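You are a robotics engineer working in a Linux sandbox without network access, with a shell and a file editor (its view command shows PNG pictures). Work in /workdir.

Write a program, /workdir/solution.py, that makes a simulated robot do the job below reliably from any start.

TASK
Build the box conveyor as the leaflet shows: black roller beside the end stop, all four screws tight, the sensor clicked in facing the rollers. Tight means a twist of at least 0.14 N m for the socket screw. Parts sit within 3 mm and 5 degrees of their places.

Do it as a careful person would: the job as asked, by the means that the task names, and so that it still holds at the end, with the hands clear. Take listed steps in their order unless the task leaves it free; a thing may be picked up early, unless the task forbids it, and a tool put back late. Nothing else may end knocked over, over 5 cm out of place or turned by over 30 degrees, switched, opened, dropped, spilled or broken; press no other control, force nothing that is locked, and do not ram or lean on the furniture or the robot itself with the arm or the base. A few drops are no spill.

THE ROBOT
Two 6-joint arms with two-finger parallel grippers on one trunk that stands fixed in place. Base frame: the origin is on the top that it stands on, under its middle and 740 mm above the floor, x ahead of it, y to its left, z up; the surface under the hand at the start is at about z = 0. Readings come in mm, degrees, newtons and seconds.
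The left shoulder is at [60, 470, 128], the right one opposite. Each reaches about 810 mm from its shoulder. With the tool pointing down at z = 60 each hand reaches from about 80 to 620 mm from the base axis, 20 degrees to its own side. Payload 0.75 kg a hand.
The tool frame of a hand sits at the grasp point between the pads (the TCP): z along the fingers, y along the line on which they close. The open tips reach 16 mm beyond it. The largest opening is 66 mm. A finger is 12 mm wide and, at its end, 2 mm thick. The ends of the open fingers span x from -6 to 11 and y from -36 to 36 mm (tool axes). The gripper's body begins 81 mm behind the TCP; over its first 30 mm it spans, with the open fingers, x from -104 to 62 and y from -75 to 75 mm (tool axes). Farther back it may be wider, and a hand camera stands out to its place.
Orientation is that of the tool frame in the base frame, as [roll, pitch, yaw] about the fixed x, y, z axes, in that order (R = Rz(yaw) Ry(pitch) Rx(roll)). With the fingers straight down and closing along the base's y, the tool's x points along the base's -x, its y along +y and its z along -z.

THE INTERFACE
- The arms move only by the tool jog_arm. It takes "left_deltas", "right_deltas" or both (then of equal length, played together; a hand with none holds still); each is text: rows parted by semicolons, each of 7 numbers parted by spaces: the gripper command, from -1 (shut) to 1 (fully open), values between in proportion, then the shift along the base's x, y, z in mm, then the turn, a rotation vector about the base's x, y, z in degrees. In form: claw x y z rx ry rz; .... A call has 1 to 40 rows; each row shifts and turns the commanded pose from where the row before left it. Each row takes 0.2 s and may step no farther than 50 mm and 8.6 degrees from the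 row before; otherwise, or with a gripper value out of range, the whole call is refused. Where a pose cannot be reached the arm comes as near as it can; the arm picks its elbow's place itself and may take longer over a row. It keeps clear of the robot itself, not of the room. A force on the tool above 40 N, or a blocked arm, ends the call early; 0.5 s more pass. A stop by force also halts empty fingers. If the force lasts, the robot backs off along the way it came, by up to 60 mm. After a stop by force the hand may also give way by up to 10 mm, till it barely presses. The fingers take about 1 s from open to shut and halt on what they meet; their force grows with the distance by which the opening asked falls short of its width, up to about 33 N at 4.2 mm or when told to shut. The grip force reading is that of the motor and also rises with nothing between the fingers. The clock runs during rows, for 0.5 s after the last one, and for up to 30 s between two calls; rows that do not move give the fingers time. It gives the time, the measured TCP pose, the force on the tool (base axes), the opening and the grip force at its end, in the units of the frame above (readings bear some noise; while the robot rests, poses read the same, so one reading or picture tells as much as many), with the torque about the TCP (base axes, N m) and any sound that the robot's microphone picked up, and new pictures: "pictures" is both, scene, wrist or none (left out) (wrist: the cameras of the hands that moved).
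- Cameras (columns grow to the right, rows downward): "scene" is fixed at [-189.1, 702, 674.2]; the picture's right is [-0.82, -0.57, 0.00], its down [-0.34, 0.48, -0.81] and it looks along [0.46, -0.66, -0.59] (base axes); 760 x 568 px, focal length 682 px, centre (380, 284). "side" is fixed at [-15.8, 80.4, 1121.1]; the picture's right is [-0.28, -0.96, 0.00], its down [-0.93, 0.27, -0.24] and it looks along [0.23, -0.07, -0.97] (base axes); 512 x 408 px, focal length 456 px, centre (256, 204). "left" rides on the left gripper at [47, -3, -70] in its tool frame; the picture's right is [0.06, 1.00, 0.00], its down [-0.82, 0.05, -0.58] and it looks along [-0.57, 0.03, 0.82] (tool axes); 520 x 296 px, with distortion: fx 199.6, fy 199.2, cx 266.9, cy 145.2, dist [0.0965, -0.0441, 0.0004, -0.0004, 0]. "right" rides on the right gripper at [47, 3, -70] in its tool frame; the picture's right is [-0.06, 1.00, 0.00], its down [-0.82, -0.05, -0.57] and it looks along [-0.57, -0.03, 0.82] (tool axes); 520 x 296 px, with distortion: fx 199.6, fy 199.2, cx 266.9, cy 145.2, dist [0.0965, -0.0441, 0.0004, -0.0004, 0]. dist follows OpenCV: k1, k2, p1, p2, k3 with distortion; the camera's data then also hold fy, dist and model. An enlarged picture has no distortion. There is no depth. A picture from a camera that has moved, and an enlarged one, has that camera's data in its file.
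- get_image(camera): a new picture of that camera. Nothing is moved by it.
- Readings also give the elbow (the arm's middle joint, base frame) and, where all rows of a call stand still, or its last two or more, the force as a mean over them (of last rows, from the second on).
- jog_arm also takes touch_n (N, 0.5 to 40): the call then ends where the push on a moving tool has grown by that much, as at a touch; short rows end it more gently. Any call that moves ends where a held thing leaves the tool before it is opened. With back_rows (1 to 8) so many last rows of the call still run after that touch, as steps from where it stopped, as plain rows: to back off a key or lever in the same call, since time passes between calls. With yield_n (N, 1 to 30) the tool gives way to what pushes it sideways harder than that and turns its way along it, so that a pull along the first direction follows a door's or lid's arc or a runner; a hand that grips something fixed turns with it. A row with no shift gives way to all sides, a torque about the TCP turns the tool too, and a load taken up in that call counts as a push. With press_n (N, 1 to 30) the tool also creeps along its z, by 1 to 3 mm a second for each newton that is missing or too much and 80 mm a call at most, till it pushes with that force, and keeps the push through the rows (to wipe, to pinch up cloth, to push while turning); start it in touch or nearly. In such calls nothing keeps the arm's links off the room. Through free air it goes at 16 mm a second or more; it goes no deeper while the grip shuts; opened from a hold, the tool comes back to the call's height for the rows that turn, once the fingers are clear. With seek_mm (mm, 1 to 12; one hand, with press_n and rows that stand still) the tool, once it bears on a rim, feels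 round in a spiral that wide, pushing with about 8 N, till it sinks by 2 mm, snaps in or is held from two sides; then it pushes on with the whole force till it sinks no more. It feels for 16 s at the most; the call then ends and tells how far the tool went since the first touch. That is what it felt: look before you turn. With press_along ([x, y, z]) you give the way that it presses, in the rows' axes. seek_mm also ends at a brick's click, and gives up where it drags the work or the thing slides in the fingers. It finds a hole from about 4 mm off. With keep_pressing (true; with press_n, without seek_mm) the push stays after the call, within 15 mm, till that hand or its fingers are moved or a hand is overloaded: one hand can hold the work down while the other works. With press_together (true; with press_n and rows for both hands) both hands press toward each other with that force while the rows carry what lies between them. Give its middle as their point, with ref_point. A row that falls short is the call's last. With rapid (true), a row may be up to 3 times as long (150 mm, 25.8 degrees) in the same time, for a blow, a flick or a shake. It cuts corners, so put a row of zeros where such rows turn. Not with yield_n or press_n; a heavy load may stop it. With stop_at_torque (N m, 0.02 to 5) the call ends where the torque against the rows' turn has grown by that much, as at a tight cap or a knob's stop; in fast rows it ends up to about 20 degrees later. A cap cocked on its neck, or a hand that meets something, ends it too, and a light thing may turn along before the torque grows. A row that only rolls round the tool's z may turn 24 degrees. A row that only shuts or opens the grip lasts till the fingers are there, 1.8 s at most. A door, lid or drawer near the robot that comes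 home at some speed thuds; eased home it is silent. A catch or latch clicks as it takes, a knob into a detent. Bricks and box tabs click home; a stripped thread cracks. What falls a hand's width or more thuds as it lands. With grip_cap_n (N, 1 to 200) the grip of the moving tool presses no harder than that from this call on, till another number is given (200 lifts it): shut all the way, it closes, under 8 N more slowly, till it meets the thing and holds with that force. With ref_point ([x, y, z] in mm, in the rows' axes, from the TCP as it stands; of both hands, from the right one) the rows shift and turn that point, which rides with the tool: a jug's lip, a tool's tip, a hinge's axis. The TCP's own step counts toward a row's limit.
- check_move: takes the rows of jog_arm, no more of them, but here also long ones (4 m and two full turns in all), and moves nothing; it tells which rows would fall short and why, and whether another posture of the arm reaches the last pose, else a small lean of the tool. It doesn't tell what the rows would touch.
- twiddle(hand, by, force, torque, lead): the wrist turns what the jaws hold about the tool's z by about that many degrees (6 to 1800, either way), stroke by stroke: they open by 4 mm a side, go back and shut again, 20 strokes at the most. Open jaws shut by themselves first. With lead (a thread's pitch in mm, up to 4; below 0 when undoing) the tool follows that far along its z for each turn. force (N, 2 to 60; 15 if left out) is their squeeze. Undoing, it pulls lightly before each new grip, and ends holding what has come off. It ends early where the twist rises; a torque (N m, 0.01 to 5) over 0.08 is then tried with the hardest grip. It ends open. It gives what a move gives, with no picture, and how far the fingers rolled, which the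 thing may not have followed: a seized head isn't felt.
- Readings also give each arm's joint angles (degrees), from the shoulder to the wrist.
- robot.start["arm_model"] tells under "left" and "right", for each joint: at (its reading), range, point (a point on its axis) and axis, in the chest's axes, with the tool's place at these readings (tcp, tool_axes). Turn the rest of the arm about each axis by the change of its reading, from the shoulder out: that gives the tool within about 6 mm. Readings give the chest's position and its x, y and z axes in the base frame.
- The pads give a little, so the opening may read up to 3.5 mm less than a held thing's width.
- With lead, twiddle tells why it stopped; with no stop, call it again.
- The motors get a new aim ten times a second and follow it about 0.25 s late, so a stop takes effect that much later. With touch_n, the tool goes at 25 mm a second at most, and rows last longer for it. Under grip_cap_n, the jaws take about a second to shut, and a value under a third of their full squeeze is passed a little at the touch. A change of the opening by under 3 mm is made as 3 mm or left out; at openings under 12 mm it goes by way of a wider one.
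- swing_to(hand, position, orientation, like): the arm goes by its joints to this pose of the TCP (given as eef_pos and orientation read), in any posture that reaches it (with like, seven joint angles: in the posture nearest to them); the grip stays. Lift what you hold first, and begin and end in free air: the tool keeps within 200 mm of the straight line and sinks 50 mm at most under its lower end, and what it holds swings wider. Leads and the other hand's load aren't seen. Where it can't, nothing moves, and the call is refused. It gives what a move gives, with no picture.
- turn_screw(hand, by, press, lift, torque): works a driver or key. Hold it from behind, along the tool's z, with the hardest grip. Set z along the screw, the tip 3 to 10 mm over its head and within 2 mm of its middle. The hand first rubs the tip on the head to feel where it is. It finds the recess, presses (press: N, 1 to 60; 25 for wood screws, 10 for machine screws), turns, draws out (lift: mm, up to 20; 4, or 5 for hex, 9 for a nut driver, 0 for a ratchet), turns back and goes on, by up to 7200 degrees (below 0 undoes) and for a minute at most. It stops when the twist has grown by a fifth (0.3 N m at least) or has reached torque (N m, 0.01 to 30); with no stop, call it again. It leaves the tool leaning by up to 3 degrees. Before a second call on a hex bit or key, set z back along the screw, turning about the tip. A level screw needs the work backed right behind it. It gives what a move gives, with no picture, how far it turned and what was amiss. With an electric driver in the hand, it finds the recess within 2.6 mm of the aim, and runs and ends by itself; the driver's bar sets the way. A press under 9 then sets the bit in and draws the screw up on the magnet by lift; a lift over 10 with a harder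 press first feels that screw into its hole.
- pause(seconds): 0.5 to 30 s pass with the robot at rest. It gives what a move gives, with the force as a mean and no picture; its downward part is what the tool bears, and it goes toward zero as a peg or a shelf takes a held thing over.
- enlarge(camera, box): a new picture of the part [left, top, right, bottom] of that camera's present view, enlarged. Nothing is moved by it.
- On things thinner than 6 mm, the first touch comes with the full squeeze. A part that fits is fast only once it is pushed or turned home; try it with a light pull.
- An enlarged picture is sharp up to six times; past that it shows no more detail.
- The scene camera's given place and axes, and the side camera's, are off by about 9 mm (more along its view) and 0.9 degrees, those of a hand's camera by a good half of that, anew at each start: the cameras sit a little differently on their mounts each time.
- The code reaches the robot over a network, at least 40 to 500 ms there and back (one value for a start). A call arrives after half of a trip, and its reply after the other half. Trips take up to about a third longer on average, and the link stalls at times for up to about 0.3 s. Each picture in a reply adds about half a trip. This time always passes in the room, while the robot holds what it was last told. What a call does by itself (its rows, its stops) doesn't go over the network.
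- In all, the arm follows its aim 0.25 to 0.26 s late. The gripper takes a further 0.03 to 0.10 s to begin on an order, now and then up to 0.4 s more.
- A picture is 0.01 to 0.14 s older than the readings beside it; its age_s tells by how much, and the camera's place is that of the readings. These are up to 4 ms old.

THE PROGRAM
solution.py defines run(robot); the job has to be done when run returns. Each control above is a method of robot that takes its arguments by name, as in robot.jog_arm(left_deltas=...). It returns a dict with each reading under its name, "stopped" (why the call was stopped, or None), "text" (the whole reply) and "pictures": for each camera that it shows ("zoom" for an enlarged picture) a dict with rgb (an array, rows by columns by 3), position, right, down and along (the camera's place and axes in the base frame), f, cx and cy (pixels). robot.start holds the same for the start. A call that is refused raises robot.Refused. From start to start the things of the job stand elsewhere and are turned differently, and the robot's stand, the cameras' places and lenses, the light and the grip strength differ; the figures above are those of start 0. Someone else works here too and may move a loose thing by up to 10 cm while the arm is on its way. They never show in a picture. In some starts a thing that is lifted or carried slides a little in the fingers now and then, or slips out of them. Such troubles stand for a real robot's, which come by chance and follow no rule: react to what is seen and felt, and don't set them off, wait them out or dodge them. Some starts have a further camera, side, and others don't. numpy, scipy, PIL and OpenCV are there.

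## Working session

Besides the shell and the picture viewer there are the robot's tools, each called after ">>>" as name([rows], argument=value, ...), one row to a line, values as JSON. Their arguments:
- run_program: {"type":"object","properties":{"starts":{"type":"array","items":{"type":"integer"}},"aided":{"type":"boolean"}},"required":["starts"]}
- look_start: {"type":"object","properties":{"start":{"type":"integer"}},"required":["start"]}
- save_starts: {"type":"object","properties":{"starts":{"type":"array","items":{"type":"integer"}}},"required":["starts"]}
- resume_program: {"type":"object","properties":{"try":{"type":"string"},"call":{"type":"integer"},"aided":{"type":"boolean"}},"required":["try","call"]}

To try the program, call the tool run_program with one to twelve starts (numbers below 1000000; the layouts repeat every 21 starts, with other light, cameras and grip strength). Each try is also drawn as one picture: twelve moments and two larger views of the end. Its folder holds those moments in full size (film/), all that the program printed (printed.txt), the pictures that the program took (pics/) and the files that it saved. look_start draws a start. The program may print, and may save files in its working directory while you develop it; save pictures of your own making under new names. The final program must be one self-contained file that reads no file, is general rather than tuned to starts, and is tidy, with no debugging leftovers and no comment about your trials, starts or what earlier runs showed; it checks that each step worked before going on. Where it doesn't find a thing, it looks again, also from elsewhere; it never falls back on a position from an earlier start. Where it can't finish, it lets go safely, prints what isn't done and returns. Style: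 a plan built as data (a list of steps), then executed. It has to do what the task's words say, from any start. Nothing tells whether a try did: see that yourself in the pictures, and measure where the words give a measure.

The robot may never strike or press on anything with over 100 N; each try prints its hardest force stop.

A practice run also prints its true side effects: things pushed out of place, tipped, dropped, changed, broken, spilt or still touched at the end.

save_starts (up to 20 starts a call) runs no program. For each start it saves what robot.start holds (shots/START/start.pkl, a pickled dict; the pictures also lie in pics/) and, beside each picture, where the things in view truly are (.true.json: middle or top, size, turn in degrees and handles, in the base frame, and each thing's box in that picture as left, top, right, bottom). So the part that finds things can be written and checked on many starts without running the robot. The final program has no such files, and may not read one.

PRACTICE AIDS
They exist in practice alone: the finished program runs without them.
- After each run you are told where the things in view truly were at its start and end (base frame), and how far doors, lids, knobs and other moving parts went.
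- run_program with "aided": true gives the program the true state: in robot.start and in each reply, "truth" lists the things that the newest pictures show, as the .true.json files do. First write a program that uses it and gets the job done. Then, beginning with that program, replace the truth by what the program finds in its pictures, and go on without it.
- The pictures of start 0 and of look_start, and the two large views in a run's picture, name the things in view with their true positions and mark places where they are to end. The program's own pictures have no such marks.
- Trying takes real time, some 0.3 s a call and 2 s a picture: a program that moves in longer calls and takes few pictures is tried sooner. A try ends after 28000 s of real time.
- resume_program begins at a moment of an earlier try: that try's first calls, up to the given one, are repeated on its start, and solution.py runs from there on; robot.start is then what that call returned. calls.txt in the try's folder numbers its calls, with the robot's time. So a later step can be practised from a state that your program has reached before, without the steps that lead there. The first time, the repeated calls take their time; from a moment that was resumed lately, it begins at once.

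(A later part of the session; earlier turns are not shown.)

```bash
cd /workdir && cat src/h_arm.py src/d_links.py; cat st.py ed.py body.py
```

```text
# ---------------------------------------------------------------- moving an arm

NO_MOVE = np.array([0.03, 0.04, 0.06, 0.1, 0.1, 0.12])
WIDEST = 66.0
STIFFNESS = np.array([2.7, 2.7, 2.7, 0.4, 0.4, 0.4])  # N m per degree


class Trouble(Exception):
    """A move or a check went wrong; the step is to be tried anew."""


class Drive:
    """Keeps track of the commanded pose, and learns by how much a command must lead each joint against friction and sag."""

    FRICTION, UNDER_LOAD, SAG = (0.16, 0.35, 0.3, 0.15, 0.27, 0.2), (0, 0.87, 0.3, 0, 0, 0), (0, -1.45, -0.6, 0, -0.8, 0)
    NEARBY, LOST = 0.17, spread(5, 5, 8, 1.0, 1.0, 0.6)

    def __init__(self, links, q):
        self.links, self.x = links, np.r_[self.FRICTION, self.UNDER_LOAD, self.SAG, np.zeros(6)]
        self.cover = spread(*np.repeat((0.06, 0.08, 0.2, self.NEARBY, 0), 6))
        self.restart(q)

    def restart(self, q):
        """The robot has set the commanded pose by itself, somewhere near these joint angles."""
        self.aim = self.links.chain(q + self.lead(q, np.zeros(6)))[1]
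        self.cover[24:] = self.cover[:, 24:] = 0
        self.cover[24:, 24:] = self.LOST

    def terms(self, q, signs):
        levers = self.links.levers(*self.links.chain(q))[1]
        return np.hstack([np.diag(signs), np.diag(signs * np.abs(levers)), np.diag(levers), np.eye(6)])

    def lead(self, q, signs):
        return self.terms(q, signs) @ self.x

    def travel(self, degrees):
        keep = np.r_[np.ones(18), np.full(6, 0.93 * np.exp(-degrees / 40)), np.ones(6)]
        self.x *= keep[:24]
        self.cover = self.cover * np.outer(keep, keep) + np.diag(1 - keep ** 2) * self.NEARBY ** 2

    def learn(self, q, signs):
        """Takes in where the joints have come to rest after moving freely in these directions."""
        frames, tool = self.links.chain(q)
        axes = self.links.levers(frames, tool)[0]
        J = np.vstack([np.cross(axes, tool[:3, 3] - frames[:, :3, 3]).T * RAD, tool[:3, :3].T @ axes.T])
        H = np.c_[self.terms(q, signs), -np.linalg.pinv(J, 1e-3)][signs != 0]
        miss = (self.links.joints(self.aim) - q - self.lead(q, signs))[signs != 0]
        self.cover[24:, 24:] += self.LOST * (np.abs(miss[:3]).max() > 1.0)
        gain = self.cover @ H.T @ np.linalg.inv(H @ self.cover @ H.T + np.diag(0.08 ** 2 + (miss / 4) ** 2))
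        step, self.cover = gain @ miss, self.cover - gain @ H @ self.cover
        self.x, self.aim = self.x + step[:24], shift(*step[24:27]) @ self.aim @ turn(*step[27:])


class Arm:
    """One arm. Goals are true poses of the tool."""

    def __init__(self, robot, side, belief, sounds):
        self.robot, self.side, self.sign, self.sounds = robot, side, 1 if side == "left" else -1, sounds
        self.links = Links(robot.start["arm_model"][side], np.array(robot.start["chest position"]))
        self.calibration = Calibration(self.links, belief)
        self.take(robot.start)
        self.eye = Eye(self.calibration, inv(self.reading) @ camera_pose(robot.start["pictures"][side]))
        self.drive, self.opening = Drive(self.links, self.q), WIDEST
        self.part = self.hold = self.taken = self.origin = self.spot = None
        self.misses = 0

    def take(self, reply):
        axes = Rotation.from_euler("xyz", reply[self.side + "_orientation"], degrees=True).as_matrix()
        self.reading = pose(reply[self.side + "_eef_pos"], axes)
        self.q, self.gap = self.links.joints(self.reading), reply[self.side + "_finger_gap"]
        return reply

    def listen(self, reply):
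        self.sounds += re.findall("[a-z]+", str(reply.get("heard", "")))
        return reply

    @property
    def tool(self):
        return self.calibration.true(self.reading)

    def joints_for(self, goal):
        return self.links.joints(self.calibration.reading_for(goal))

    def picture(self, box=(0, 0, 520, 296)):
        return self.listen(self.robot.enlarge(camera=self.side, box=[int(v) for v in box]))["pictures"]["zoom"]

    def rows(self, steps):
        claw = 2 * self.opening / WIDEST - 1
        return {self.side + "_deltas": ";".join(" ".join(f"{v:.4f}" for v in (claw, *step)) for step in steps)}

    def jog(self, steps):
        return self.take(self.listen(self.robot.jog_arm(**self.rows(steps), pictures="none")))

    def check(self, joints):
        """Asks the robot about a path that folds the arm close to its own foot."""
        path = [q for a, b in zip([self.q] + joints, joints) for q in np.linspace(a, b, 5)[1:]]
        poses = np.array([self.drive.aim, *self.links.tools(np.array(path))])
        if self.links.fold_room(poses[1:], self.gap).min() < 25:
            if "fall short" in self.robot.check_move(**self.rows([gap_to(a, b) for a, b in zip(poses, poses[1:])]))["text"]:
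                raise Trouble(f"the {self.side} hand cannot get there")

    def play(self, steps, aim):
        reply, self.drive.aim = self.jog(steps), aim
        if reply["stopped"] or "out of reach" in reply["text"]:
            self.drive.restart(self.q)
            raise Trouble(f"the {self.side} arm was stopped: {reply['stopped'] or 'out of reach'}")
        return reply

    def command(self, path, pace):
        """Plays commanded joint angles, cut into rows of at most pace mm."""
        rows = [self.links.joints(self.drive.aim)]
        for q in path:
            way = gap_to(*self.links.tools(np.array([rows[-1], q])))
            turning = max(np.linalg.norm(way[3:]), np.abs(q - rows[-1]).max())
            rows += list(np.linspace(rows[-1], q, 1 + int(np.ceil(max(np.linalg.norm(way[:3]) / pace, turning / 6.5, 1))))[1:])
        poses = [self.drive.aim]
        for T in self.links.tools(np.array(rows[1:])):
            way = gap_to(poses[-1], T)
            count = int(max(np.linalg.norm(way[:3]) / 48, np.linalg.norm(way[3:]) / 8.3)) + 1
            poses += [moved(poses[-1], way * k / count) for k in range(1, count + 1)]
        for first in range(0, len(poses) - 1, 40):
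            reply = self.play([gap_to(a, b) for a, b in zip(poses[first:], poses[first + 1:first + 41])], poses[:first + 41][-1])
        return reply

    def follow(self, joints, pace=28.0, free=True):
        """Moves the joints through waypoints; a tool that is not free pushes by what it falls short."""
        drive, before, path = self.drive, self.q, []
        drive.travel(np.abs(joints[-1] - before).max())
        lead = self.links.joints(drive.aim) - before
        for q in joints:
            signs = np.sign(q - before) * (np.abs(q - before) > NO_MOVE)
            q = np.where(signs != 0, q, before)
            low, high = drive.lead(q, -np.ones(6)), drive.lead(q, np.ones(6))
            new = np.where(signs > 0, high, np.where(signs < 0, low, np.clip(lead, low, high)))
            if np.abs(new - lead).max() > 0.5:
                path.append(before + lead + 0.8 * (new - lead))
            path.append(q + new)
            before, lead = q, new
        reply = self.command(path, pace)
        if free and signs.any():
            drive.learn(self.q, signs)
        return reply

    def slide(self, goal, pace=14.0, free=True):
        """Moves the tool in a straight line."""
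        start = self.tool
        way = gap_to(start, goal)
        count = int(np.linalg.norm(way[:3]) / pace) + 1
        return self.follow([self.joints_for(moved(start, way * k / count)) for k in range(1, count + 1)], free=free)

    def settle(self, goal, tolerance=0.6, tries=5):
        """Corrects the tool's pose till it is near enough, and tells how far off it stays."""
        for left in range(tries, -1, -1):
            miss = gap_to(self.tool, goal)
            off = max(np.linalg.norm(miss[:3]), np.linalg.norm(miss[3:]))
            if off < tolerance or not left:
                return off
            self.slide(goal)

    def relax(self):
        """Takes the command back to where the joints push neither way."""
        self.command([self.q + self.drive.lead(self.q, np.zeros(6))], 28.0)

    def push(self, q, force):
        """Leads each joint from these angles by just so much that the blocked tool pushes straight down, with about that force."""
        torques = self.links.levers(*self.links.chain(q))[1] * force / 2
        self.command([q + self.drive.lead(q, np.sign(torques) * (np.abs(torques) > 0.1)) + torques / STIFFNESS], 4.0)

    def roll(self, degrees):
        """Turns the tool about its own axis, and tells the twist that it then exerts."""
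        count = int(abs(degrees) / 20) + 1
        reply = self.play([np.r_[0, 0, 0, self.drive.aim[:3, 2] * degrees / count]] * count, self.drive.aim @ turn(z=degrees))
        return -self.reading[:3, 2] @ reply[self.side + "_wrist_torque"]

    def open(self, opening):
        self.opening = float(np.clip(opening, 0, WIDEST))
        if self.jog(np.zeros((1, 6)))["stopped"]:
            self.drive.restart(self.q)

    def load(self):
        """The pose of the part in the hand."""
        return self.tool @ inv(self.hold.T)
# ---------------------------------------------------------------- the links of an arm

JOINT_AXES = np.array([Z, Y, Y, Z, Y, Z])
JOINT_RANGES = np.array([(-165, 165), (-60, 77), (36, 165), (-125, 125), (14, 120), (-168, 168)], float)


class Links:
    """Kinematics in these joints: swing, lean from upright, elbow bend, forearm roll, wrist bend, tool roll."""

    def __init__(self, model, chest):
        points = np.array(model["point"], float) + chest
        self.shoulder = points[1]
        self.upper, self.fore = np.linalg.norm(points[3] - points[1]), np.linalg.norm(points[5] - points[3])
        self.hand = np.linalg.norm(model["tcp"] + chest - points[5])

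    def chain(self, q):
        """The pose of every joint (it turns about its axis in JOINT_AXES), and of the tool."""
        offsets = [self.shoulder, 0, self.upper * Z, self.fore * Z, 0, 0]
        T, frames = np.eye(4), []
        for offset, axis, angle in zip(offsets, JOINT_AXES, q):
            T = T @ pose(offset, rot(axis * angle))
            frames.append(T)
        return np.array(frames), T @ shift(z=self.hand)

    def levers(self, frames, tool):
        """The axes of the joints, and the lever of a weight at the tool about each of them, in half metres."""
        axes = np.einsum("jab,jb->ja", frames[:, :3, :3], JOINT_AXES)
        return axes, (np.cross(tool[:3, 3] - frames[:, :3, 3], -Z) * axes).sum(1) / 500

    def elbows(self, q):
        return self.shoulder + self.upper * Rotation.from_euler("ZY", q[:, :2], degrees=True).apply(Z)

    def tools(self, q):
        """The tool's poses for many sets of joint angles."""
        forearm = Rotation.from_euler("ZY", np.c_[q[:, 0], q[:, 1] + q[:, 2]], degrees=True)
        T = np.tile(np.eye(4), (len(q), 1, 1))
        T[:, :3, :3] = (forearm * Rotation.from_euler("ZYZ", q[:, 3:], degrees=True)).as_matrix()
        T[:, :3, 3] = self.elbows(q) + self.fore * forearm.apply(Z) + self.hand * T[:, :3, 2]
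        return T

    def joints(self, T):
        """Joint angles for one tool pose or many; the elbow is straight where a pose is too far."""
        x, y, z = np.moveaxis(T[..., :3, 3] - self.hand * T[..., :3, 2] - self.shoulder, -1, 0)
        swing, span = np.arctan2(y, x), np.sqrt(x * x + y * y + z * z)
        bend = np.arccos(np.clip((span ** 2 - self.upper ** 2 - self.fore ** 2) / (2 * self.upper * self.fore), -1, 1))
        lean = np.arctan2(np.hypot(x, y), z) - np.arctan2(self.fore * np.sin(bend), self.upper + self.fore * np.cos(bend))
        c, s, cp, sp = np.cos(swing), np.sin(swing), np.cos(lean + bend), np.sin(lean + bend)
        forearm = np.stack([np.stack(row, -1) for row in ((c * cp, s * cp, -sp), (-s, c, 0 * c), (c * sp, s * sp, cp))], -2)
        W = forearm @ T[..., :3, :3]
        wrist = [np.arctan2(W[..., 1, 2], W[..., 0, 2]), np.arccos(np.clip(W[..., 2, 2], -1, 1)), np.arctan2(W[..., 2, 1], -W[..., 2, 0])]
        return np.degrees(np.stack([swing, lean, bend] + wrist, -1))

    def fold_room(self, tools, gap):
        """How far the hand stays from the wide berth that the robot keeps round the foot of the arm."""
        balls = np.array([(-7, 0, -131, 76), (-80, 0, -123, 28), (1, gap / 2 + 2, -22, 22), (1, -gap / 2 - 2, -22, 22)])
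        centres = balls[:, :3] @ np.swapaxes(tools[:, :3, :3], 1, 2) + tools[:, None, :3, 3]
        return (np.linalg.norm(centres - (*self.shoulder[:2], 22), axis=2) - 125 - balls[:, 3]).min(1)

    def drawn_in(self, T, share):
        """The pose at the same height, within reach, and by that share nearer to an easy distance from the shoulder."""
        wrist = T[:3, 3] - self.hand * T[:3, 2] - self.shoulder
        out = np.hypot(*wrist[:2])
        wanted = min(out + share * (330 - out), np.sqrt(max(575 ** 2 - wrist[2] ** 2, 200 ** 2)))
        return shift(*wrist[:2] * (wanted / out - 1)) @ T


def hand_balls(gap):
    """Balls (centre and radius, tool axes) that stand for the gripper; on the fingers they are mere points."""
    balls = [(x, 0, z, r) for x, z, r in ((50, -78, 12), (50, -96, 17), (28, -94, 18), (-45, -108, 27), (-75, -110, 28),
                                          (-100, -114, 30), (0, -135, 42), (0, -175, 41), (0, -215, 40))]
    balls += [(-8, y, -96, 25) for y in (-42, -21, 0, 21, 42)]
    for side in (1, -1):
        balls += [(x, side * (gap / 2 + y), z, 0) for x in (-27, -13, 1, 15, 29) for y in (3.5, 25) for z in (-46, -62, -78)]
        balls += [(-5, side * (gap / 2 + 26), -95, 19)]
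        for up in (0, 2.5, 5, 8, 12, 16, 21, 26, 32, 39, 47):
            balls += [(x, side * (gap / 2 + y), 16 - up, 0) for x in np.linspace(-3.2 - 0.285 * up, 8 + 0.225 * up, 3)
                      for y in (0.065 * up, 2 + 0.36 * up)]
    return np.array(balls, float)
from dev import *
import sys, __main__
def state(run,start,step):
    f=sorted(glob.glob('/workdir/runs/%03d_start%d/state%02d_*.pkl'%(run,start,step)),key=lambda n:'_end' in n)[0]
    class U(pickle.Unpickler):
        def persistent_load(s,n): return PLAN[int(n[4:])] if n.startswith('PLAN') else globals().get(n)
    return U(open(f,'rb')).load()[1]
if __name__=='__main__':
    job=state(*map(int,sys.argv[1:4]))
    for t in job.world.things: print(t.kind.name, t.T[:3,3], round(heading(t.T[:3,0])))
import re
def sub(path, old, new, count=1):
    p='/workdir/src/'+path if not path.startswith('/') else path
    s=open(p).read()
    assert s.count(old)>=1, ('missing', path, old[:70])
    assert count!=1 or s.count(old)==1, ('many', path, old[:70])
    open(p,'w').write(s.replace(old,new))
def func(path, name, new, indent=4):
    """replace a def/class block by name"""
    p='/workdir/src/'+path
    s=open(p).read(); pad=' '*indent
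    m=re.search(r'^%s(def|class) %s\b.*\n((%s .*|)\n)*'%(pad,name,pad),s+'\n',re.M)
    assert m, name
    old=m.group(0).rstrip('\n')
    import textwrap
    new=textwrap.indent(textwrap.dedent(new),pad)
    open(p,'w').write(s.replace(old,new.strip('\n')))
import io, os
RESUME = 'RESUMEPATH'
STOP = STOPAT
SKIP = [SKIPLIST]
def _ids():
    return {k: v for k, v in globals().items() if isinstance(v, Kind) or (isinstance(v, type) and v.__module__ == Kind.__module__)} | {'PLAN%d' % k: s for k, s in enumerate(PLAN)}
def save_state(job, k, name):
    ids = {id(v): n for n, v in _ids().items()}; ids[id(job.robot)] = 'robot'
    class P(pickle.Pickler):
        def persistent_id(s, o): return ids.get(id(o))
    with open(name, 'wb') as f: P(f).dump((k, job))
def load_state(name, robot):
    ids = dict(_ids(), robot=robot)
    class U(pickle.Unpickler):
        def persistent_load(s, n): return ids[n]
    return U(open(name, 'rb')).load()
CUR = {}
def spy(cls, name, after):
    f = getattr(cls, name)
    def g(self, *a, **k):
        r = f(self, *a, **k); after(self, r, *a, **k); return r
    setattr(cls, name, g)
def fmt(v, d=1): return ' '.join('%.*f' % (d, x) for x in v)
NAMES = {'black roller': 'brake roller', 'rail': 'guide rail', 'screw': 'socket screw', 'sensor': 'box sensor'}
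def near(kind, T):
    c = [t['centre'] + [t['tilt']] for t in REC[0].truth if t['name'] == NAMES.get(kind.name, kind.name) and 'centre' in t]
    return min(c, key=lambda p: np.linalg.norm(p[:3] - T[:3, 3])) if c else None
def terr(kind, T):
    p = near(kind, T)
    return fmt(T[:3, 3] - p[:3]) if p else '-'
def where(arm):
    job, step = CUR['job'], CUR['step']
    if arm.part and step.kind is arm.part:
        S = job.world.frame.T @ step.seat; L = arm.load()
        if np.linalg.norm(L[:3, 3] - S[:3, 3]) < 70:
            e = apply(inv(job.world.frame.T), apply(L, arm.part.spine[[0, -1]])); h = apply(step.seat, arm.part.spine[[0, -1]])
            d = min((e - h, e[::-1] - h), key=np.linalg.norm)
            return 'seat ' + fmt(d.mean(0)) + ' ends ' + fmt((d[1] - d[0]) / 2)
    return 'tool ' + fmt(arm.tool[:3, 3])
def seatpos():
    return fmt((CUR['job'].world.frame.T @ CUR['step'].seat)[:2, 3]) if CUR['step'].kind else ''
def instrument():
    spy(Arm, 'follow', lambda a, r, J, *x, **k: note('   move', a.side[0], where(a), 'miss', fmt(a.reading[:3, 3] - a.links.chain(J[-1])[1][:3, 3]), 'F', fmt(r[a.side + '_ft_force'], 0), r.get('heard') or ''))
    spy(Arm, 'push', lambda a, r, q, f: note('   push', f, fmt(a.reading[:3, 3]), a.sounds[-2:], near(SENSOR, a.tool)))
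    spy(Arm, 'open', lambda a, r, o: note('   open', a.side[0], o, 'gap %.1f' % a.gap))
    spy(Job, 'measure', lambda j, r, a, *f: note('  measure', r, where(a), 'hold', fmt(untwist(inv(a.hold.T))), 'err', terr(a.part, a.load()), 'S', seatpos(), 'q', fmt(a.q[1:], 0), *CUR['fits'][-2:]))
    spy(World, 'confirm', lambda w, r, v, t, *x: note('  confirm', r, t.kind.name, fmt(t.T[:3, 3]), 'err', terr(t.kind, t.T), 'fits', *CUR['fits'][-1:]))
    spy(Job, 'gauge', lambda j, r, a, k, *x: note('  gauge', float(r), 'truth', near(SCREW, j.world.frame.T @ k.seat), 'fits', *CUR['fits'][-5:]))
    spy(World, 'search', lambda w, r, v, k, *x: k in PARTS and note('  search', k.name, len(v), [fmt(t.T[:3, 3], 0) for t in w.of(k)]))
    spy(Planner, 'first_move', lambda p, m, *x, **k: m.arm and note(" plan", m.arm.side, m.thing.kind.name, fmt(m.thing.T[:3, 3]), 'cost %.0f' % m.cost, 'tilt %.0f' % np.degrees(np.arccos(-m.tool()[2, 2] * .99999)),
        'hold', fmt(untwist(inv(m.hold.T)), 0), 'open', m.hold.opening, 'spot', m.spot is not None and fmt(m.spot[:3, 3], 0)))
    spy(Planner, 'rake', lambda p, r, t: note(' rake', r[0].side, fmt(t.T[:3, 3]), 'way', fmt(r[2][:2, 3]), 'truth', near(t.kind, t.T)))
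    spy(Planner, 'way_aside', lambda p, r, h, t: note(' aside', fmt(h.T[:3, 3]), r is not None and fmt(r[:2, 3])))
    spy(Job, 'stroke', lambda j, r, a, t: note('  stroke', len(t), 'z', a.reading[2, 3], 'gap', a.gap, fmt(r, 2)))
    spy(World, 'is_home', lambda w, r, *a: note('  home', r, *CUR['fits'][-5:]))
    spy(Eye, 'tune', lambda e, r, *a: note('  tune', float(r), fmt(e.gains, 2)))
    f0 = refine; CUR['fits'] = []
    def refine2(kind, *a, **k):
        f = f0(kind, *a, **k); CUR['fits'] = CUR['fits'][-5:] + ['%s:%.2f/%d/%.1f' % (kind.name[:3], f.share, f.count, f.fill)]; return f
    globals()['refine'] = refine2
    globals()['print'] = lambda *a: note('!!', *a)
#EXTRA
def run(robot):
    robot = Rec(robot); REC.append(robot); instrument(); first = 0
    open('src.py', 'w').write(open(__file__).read())
    if RESUME:
        first, job = load_state(RESUME, robot)
    else: job = Job(robot)
    CUR['job'] = job; out = []
    for t in job.world.things: t.confirmed = getattr(t, 'confirmed', False)
    job.holder_moved = getattr(job, 'holder_moved', False)
    try:
        for k, step in enumerate(PLAN):
            if k < first or k in SKIP: continue
            if k >= STOP: break
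            CUR['step'] = step; note('STEP', k, step.name); t0 = robot.t0 = robot.t
            if k: save_state(job, k, 'state%02d_%d.pkl' % (k, robot.n))
            ok = job.do(step); out.append('%d%s' % (robot.t - t0, '' if ok else 'FAIL'))
            if not ok: break
        else: k += 1
        save_state(job, k, 'state%02d_%d_end.pkl' % (k, robot.n))
    except Exception:
        note(traceback.format_exc()); out.append('EXC')
    import builtins; builtins.print(*out)
```

```bash
cd /workdir && cat src/f_parts.py | sed -n 1,183p; cat exp4.py
```

```text
# ---------------------------------------------------------------- the kit
# The frame's x runs towards the end stop, its y towards the sensor socket; its origin lies between the four screws.

WALL_TOP, END_WALL_TOP, SOCKET_TOP, FLOOR = 50.0, 39.8, 55.8, 5.8
SLOTS = np.arange(-150.0, 151.0, 50.0)
RAIL_LINE, SCREW_AT, PIN_AT = 68.9, 125.0, 75.0
SOCKET, END_WALL = (25.0, 98.0), 190.1
LENS, ALONG_X = np.array([0, -13.4, 10]), turn(y=90)


def frame_wall(shape, side):
    """One of the two long walls: notches for the axles, pins and screw holes for a rail."""
    inner, back, outer = side * np.array([53.9, 61.85, 82.05])
    first, last, top, low, bevel = -177.8, 199.9, WALL_TOP, WALL_TOP - 14, WALL_TOP - 2
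    shape.box((first, last), (inner, outer), (0, low), weight=0).box((first, last), (back, outer), (0, top), weight=0)
    shape.edge((first, outer, top), (last, outer, top), Z, side * Y)
    shape.edge((first, outer, 0), (last, outer, 0), -Z, side * Y, weight=0.2)
    shape.edge((first, inner, FLOOR), (180.2, inner, FLOOR), Z, -side * Y, weight=0.2)
    shape.edge((first, inner, FLOOR), (first, inner, top), -X, -side * Y, weight=0.5)
    for x, normal in ((first, -X), (last, X)):
        shape.edge((x, outer, top), (x, inner, top), Z, normal)
        shape.edge((x, outer, 0), (x, outer, top), normal, side * Y, weight=0.5)
    for a, b in zip(np.r_[first, SLOTS + 6.2], np.r_[SLOTS - 6.2, last]):
        shape.box((a, b), (inner, back), (0, top), weight=0)
        shape.box((max(a - 1.8, first), min(b + 1.8, last)), (inner, back), (0, bevel), weight=0)
        shape.edge((a, inner, top), (b, inner, top), Z, -side * Y)
    for x in SLOTS:
        for k in (1, -1):
            slope = unit((-k, 0, 1))
            shape.edge((x + k * 6.2, inner, top), (x + k * 6.2, back, top), Z, slope)
            shape.edge((x + k * 4.4, inner, bevel), (x + k * 4.4, back, bevel), slope, -k * X)
            shape.edge((x + k * 4.4, inner, bevel), (x + k * 4.4, inner, low), -side * Y, -k * X)
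        shape.edge((x - 4.4, inner, low), (x + 4.4, inner, low), Z, -side * Y)
        shape.edge((x - 6.2, back, top), (x + 6.2, back, top), Z, -side * Y)
    for k in (1, -1):
        shape.ring((k * SCREW_AT, side * RAIL_LINE, top), 4.2).ring((k * SCREW_AT, side * 30, 7.5), 4, weight=0.5)
        shape.cylinder(2.85, top, top + 8.3, 12, T=shift(k * PIN_AT, side * RAIL_LINE), creases=False)


def frame_shape():
    shape = Shape(0.05)
    for side in (1, -1):
        frame_wall(shape, side)
        shape.cylinder(3.75, END_WALL_TOP, END_WALL_TOP + 17, 12, T=shift(END_WALL, side * 30), creases=False)
        x = END_WALL + side * 9.85
        shape.edge((x, -53.9, END_WALL_TOP), (x, 53.9, END_WALL_TOP), Z, side * X)
    shape.box((180.25, 199.9), (-53.9, 53.9), (0, END_WALL_TOP), weight=0).box((-177.8, 199.9), (-54, 54), (0, FLOOR), weight=0)
    shape.edge((-177.8, -53.9, FLOOR), (-177.8, 53.9, FLOOR), Z, -X, weight=0.5)
    shape.box((-18, 18), (-15.9, 15.9), (WALL_TOP - 14, SOCKET_TOP), T=shift(*SOCKET))
    mouth = np.c_[np.add(rectangle((-12.4, 12.4), (-10.9, 10.9)), SOCKET), np.full(4, SOCKET_TOP)]
    for a, b in zip(mouth, np.roll(mouth, -1, 0)):
        shape.edge(a, b, Z, Z)
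    return shape


def frame_kind(seated=()):
    """The frame with the parts of these steps on it."""
    bulk = Shape().box((-178, 200), (54, 82), (0, WALL_TOP)).box((-178, 200), (-54, -82), (0, WALL_TOP))
    bulk.box((180, 200), (-54, 54), (0, END_WALL_TOP)).box((-178, 200), (-54, 54), (0, FLOOR))
    bulk.box((-18, 18), (-16, 16), (WALL_TOP - 14, SOCKET_TOP), T=shift(*SOCKET))
    for k, side in product((1, -1), (1, -1)):
        bulk.box((-3, 3), (-3, 3), (0, WALL_TOP + 8.5), T=shift(k * PIN_AT, side * RAIL_LINE))
    bulk.box((-4, 4), (-34, 34), (0, END_WALL_TOP + 17), T=shift(END_WALL))
    shape = frame_shape()
    for step in seated:
        bulk.join(step.kind.bulk, step.seat)
        if step.kind.length > 60:
            shape.join(step.kind.shape, step.seat, step.kind not in ROLLERS)
    return Kind("frame", shape, "plain", [], (40, 40, 0.2, 0.05, 0.05, 10), bulk=bulk)


def finger_shape(gap):
    shape = Shape()
    for side in (1, -1):
        base, root, tip = (side * (gap / 2 + np.array(ys)) for ys in ((3.5, 25), (3.4, 18.6), (0.35, 2.0)))
        shape.prism(rectangle((-16, 18.1), root), -31, 16, upper=rectangle((-2.6, 7.5), tip), creases=False)
        shape.prism(rectangle((-27, 29), base), -48, -31, upper=rectangle((-18, 20), root), weight=0)
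        shape.box((-27, 29), base, (-80, -48), weight=0)
    return shape


def roller_shape(fuzz):
    shape = Shape(fuzz).cylinder(13.9, -51.6, 51.6, T=ALONG_X, creases=False)
    return shape.cylinder(3.8, 51, 61, 12, T=ALONG_X, weight=2).cylinder(3.8, -61, -51, 12, T=ALONG_X, weight=2)


def bar_shape(length, width, height, holes):
    shape = Shape().box((-length / 2, length / 2), (-width / 2, width / 2), (-height / 2, height / 2), 2.5)
    for (x, radius), k, face in product(holes, (1, -1), (Z, -Z)):
        shape.ring(k * x * X + face * height / 2, radius, face, 2.5)
    return shape


def sensor_shape():
    shape = Shape().box((-11.9, 11.9), (-9.85, 9.85), (-19.8, 19.8), 1.5).cylinder(6.7, 9.85, 12.7, 16, T=shift(z=10) @ turn(x=90), creases=False, weight=2)
    return shape.ring(LENS, 4.3, -Y)


def rest_shape(length):
    shape, ends = Shape(), (-length / 2, length / 2)
    return shape.box(ends, (-68, 68), (0, 6)).box(ends, (54, 64.4), (6, 27), weight=0.5).box(ends, (-54, -64.4), (6, 27), weight=0.5)


def holder_shape(berth):
    """The screw holder with the driver that stands in it, and a berth round the driver's handle."""
    shape = Shape().box((-98, 98), (-34, 34), (0, 6)).box((-98, 53), (-18, 18), (6, 16), weight=0.5)
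    shape.box((53, 98), (-18, 18), (6, 42), weight=0.5).cylinder(3, 42, 60, 8, T=shift(77.5), weight=0)
    return shape.cylinder(14.3 + berth, 60, 126 + berth, 12, T=shift(77.5), creases=False, weight=0.5)


class Kind:
    """A kind of thing: its shape, its colour, the poses in which it may lie and how far these may be off."""

    def __init__(self, name, shape, layer, rests, sway, count=1, bulk=None, symmetry=180):
        self.name, self.shape, self.layer, self.rests, self.count = name, shape, layer, rests, count
        self.bulk, self.cover, self.symmetry = bulk or shape, spread(*sway), symmetry
        corners = np.vstack([c for _, c in self.bulk.solids])
        low, high = corners.min(0), corners.max(0)
        self.length, along = (high - low).max(), np.eye(3)[(high - low).argmax()]
        self.radius = np.sort(high - low)[1] / 2
        self.spine = (low + high) / 2 + np.outer(np.linspace(-1, 1, 3 + int(self.length / 20)), along) * (self.length / 2 - 0.6 * self.radius)
        self.holds, self.turns, self.skews = [], [np.eye(4)], []

    def lowest(self, T):
        return min(corners[:, 2].min() for _, corners in self.shape.placed(T))

    def flat(self, T):
        """The nearest pose in which it lies flat on the table."""
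        options = []
        for rest, turned in product(self.rests, self.turns):
            axis = np.cross((T @ turned)[:3, :3] @ rest[2, :3], Z)
            if (T @ turned)[2, :3] @ rest[2, :3] > 0:
                options.append((np.linalg.norm(axis), pose(T[:3, 3], rot(axis / RAD) @ T[:3, :3])))
        level = min(options, key=lambda option: option[0], default=(0, T))[1]
        return raised(level, -self.lowest(level))

    def lookalikes(self, T):
        """The poses that have about the same footprint as this one."""
        if self.name == "sensor":
            flips = [T @ turn(y=over) @ turn(z=roll) for over in (0, 180) for roll in (0, 90, 180, 270)]
            return [T] + [self.flat(each) if abs(self.lowest(T)) < 5 else each for each in flips[1:]]
        angles = {"screw holder": (0, 180), "roller rest": (0, 90), "screw": (0, 180)}.get(self.name, (0,))
        slips = (0,) + (10, -10) * int(self.length > 130) + (SCREW_AT - PIN_AT, PIN_AT - SCREW_AT) * (self.name == "rail")
        rolled = [raised(T @ turn(x=90), self.lowest(T) - self.lowest(T @ turn(x=90)))] * (self.name in ("rail", "end stop"))
        return [pose(T[:3, 3], rot(angle * Z) @ T[:3, :3]) @ shift(slip) for angle in angles for slip in slips] + rolled


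FLAT = (6, 6, 1.5, 0.4, 0.4, 3)
LEAFLET = Kind("leaflet", Shape().box((-206, 206), (0, 2), (0, 300), T=turn(x=-28)), "plain", [], (25, 15, 2, 0.5, 0.5, 4),
               bulk=Shape().prism([(0, 0), (170, 0), (170, 270), (143, 270)], -208, 208, T=pose(axes=np.c_[Y, Z, X])))
HOLDER = Kind("screw holder", holder_shape(0), "wood", [np.eye(4)], FLAT, bulk=holder_shape(6), symmetry=360)
ROLLER_RESTS = tuple(Kind("roller rest", rest_shape(length), "wood", [np.eye(4)], FLAT) for length in (188, 140))
RAIL_REST = Kind("rail rest", Shape().box((-92, 92), (-8.5, 8.5), (0, 4)).box((92, 108), (-46, 46), (0, 12))
                 .box((-108, -92), (-46, 46), (0, 12)), "wood", [np.eye(4)], FLAT)
STEEL_ROLLER = Kind("steel roller", roller_shape(1.0), "grey", [shift(z=19)], (4, 4, 2, 0.01, 3, 4), 6)
BLACK_ROLLER = Kind("black roller", roller_shape(0.25), "black", [shift(z=19)], (4, 4, 3, 0.01, 3, 4))
RAIL = Kind("rail", bar_shape(340, 26, 14, ((PIN_AT, 3.2), (SCREW_AT, 4.5))), "blue", [shift(z=14), shift(z=13) @ turn(x=90)],
            (8, 6, 6, 6, 2, 3), 2)
END_STOP = Kind("end stop", bar_shape(100, 20, 32, ((30, 4.2),)), "yellow", [shift(z=16), shift(z=10) @ turn(x=90), shift(z=50) @ turn(y=90)],
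                (6, 6, 3, 3, 3, 6))
SENSOR = Kind("sensor", sensor_shape(), "orange", [shift(z=12.5) @ turn(x=82), shift(z=20), shift(z=10) @ turn(x=-90),
                                                   shift(z=12) @ turn(y=90), shift(z=12) @ turn(y=-90), shift(z=20) @ turn(x=180)],
              (4, 4, 4, 4, 6, 5), bulk=Shape().box((-12, 12), (-13, 13), (-20, 20)))
SCREW = Kind("screw", Shape(0.07).cylinder(6.45, 6, 13.85, 16, creases=False).cylinder(3.7, -12.9, 6, 12, creases=False).ring(13.85 * Z, 3.4),
             "speck", [shift(z=5.5) @ turn(x=81), shift(z=18)], (4, 3, 3, 8, 12, 0.01), 4, symmetry=360)
LARGE = (RAIL, STEEL_ROLLER, BLACK_ROLLER, END_STOP, SENSOR, HOLDER, RAIL_REST, *ROLLER_RESTS)
ROLLERS = (STEEL_ROLLER, BLACK_ROLLER)
PARTS = (STEEL_ROLLER, BLACK_ROLLER, RAIL, SCREW, END_STOP, SENSOR)


def fitting(kind, above, entry, play, *ends):
    """How a part goes in: the heights over its seat where it is clear of the frame and where it enters,
    how far it may seem off when it is home, and the regions to look at."""
    kind.above, kind.entry, kind.play = above, entry, play
    kind.ends = [np.array(list(product(*ranges)), float) for ranges in ends]


for roller in ROLLERS:
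    fitting(roller, 24, 13.8, 5.0, ((42, 70), (-16, 16), (8, 30)), ((-42, -70), (-16, 16), (8, 30)))
fitting(RAIL, 8.5, 8.3, 3.0, ((60, 135), (-16, 16), (-7, 20)), ((-60, -135), (-16, 16), (-7, 20)))
fitting(SCREW, 14, 14, 3.5, ((-12, 12), (-12, 12), (0, 40)))
fitting(END_STOP, 17, 17, 3.0, ((20, 55), (-14, 14), (-16, 30)), ((-20, -55), (-14, 14), (-16, 30)))
fitting(SENSOR, 9, 8.8, 3.3, ((-18, 18), (-16, 16), (-5, 36)))
def trial(self, step):
    w = self.world; arm = self.arms[1]; rng = np.random.default_rng(3)
    thing = min([t for t in w.of(SCREW) if t.T[2, 2] < 0.7], key=lambda t: np.linalg.norm(t.T[:2, 3] - (330, -340)))
    home = np.array([335., -450, 0]); S = {'p': thing.T[:3, 3].copy(), 'off': np.zeros(3)}
    def tr():
        c = [t for t in REC[0].truth if t['name'] == 'socket screw']
        t = min(c, key=lambda t: np.linalg.norm(np.array(t['centre'][:2]) - S['p'][:2])); S['p'] = np.array(t['centre']); return S['p'], t['yaw']
    def refind():
        self.pictures(arm); p, y = tr()
        if thing not in w.things: w.things.append(thing)
        w.put(thing, shift(*(p + S['off'])[:2]) @ turn(z=y + 90) @ SCREW.rests[0])
    self.sight(self.approach(thing), thing); S['off'] = thing.T[:3, 3] - tr()[0]
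    for rep in range(4):
        for phi, psi in product((45, 60, 30, 75, 90), (45, 30)):
            REC[0].t0 = REC[0].t
            def tool(k):
                axis = heading(thing.T[:3, 2]); side, flip, lean = k
                return shift(*thing.T[:2, 3], 1.0 + 5.2 * abs(np.sin(psi * RAD))) @ down(axis + 90 + side * (90 - phi) + flip - 90, lean * psi) @ shift(-2.4, 0, -16)
            opts = []
            for k in product((1, -1), (0, 180), (1, -1)):
                T = tool(k); Ts = np.array([T, T @ shift(z=-45)])
                c = strain(arm, Ts).max() + 30 / max(room_for(arm, Ts, 36, w.solids([thing])).min(), 0.1) + rng.uniform(0, 8)
                opts.append((c, k))
            c, k = min(opts)
            if c > 40: note('skip', phi, psi, c); continue
            try:
                arm.open(36)
                self.travel(arm, tool(k) @ shift(z=-45))
                for d in (22, 8):
                    self.sight(arm, thing); arm.slide(tool(k) @ shift(z=-d))
                arm.settle(tool(k) @ shift(z=-8), 1.2, 3); arm.slide(tool(k)); off = arm.settle(tool(k), 1.2, 1)
                ang = np.degrees(np.arccos(abs(unit(thing.T[:2, 2]) @ unit(arm.tool[:2, 1]))))
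                p0, y0 = tr(); arm.open(0); g = arm.gap; p1, y1 = tr()
                T = arm.tool; arm.slide(raised(T, 25), pace=10); g2 = arm.gap; p2, y2 = tr()
                back = np.clip((home - thing.T[:3, 3]) * (1, 1, 0), -25, 25)
                T = shift(*back) @ T; arm.slide(raised(T, 25)); tr(); arm.slide(T, pace=6, free=False); arm.open(36); arm.slide(arm.tool @ shift(z=-45))
                note('TRIAL closing-to-axis %.0f' % ang, 'psi', psi, k, 'off', off, 'gap', g, g2, 'moved', p1 - p0, 'turned', wrap(y1 - y0), 'z', p2[2])
            except Trouble as e:
                note('trouble', e); self.recover()
            refind()
    return True
Job.do = trial
```

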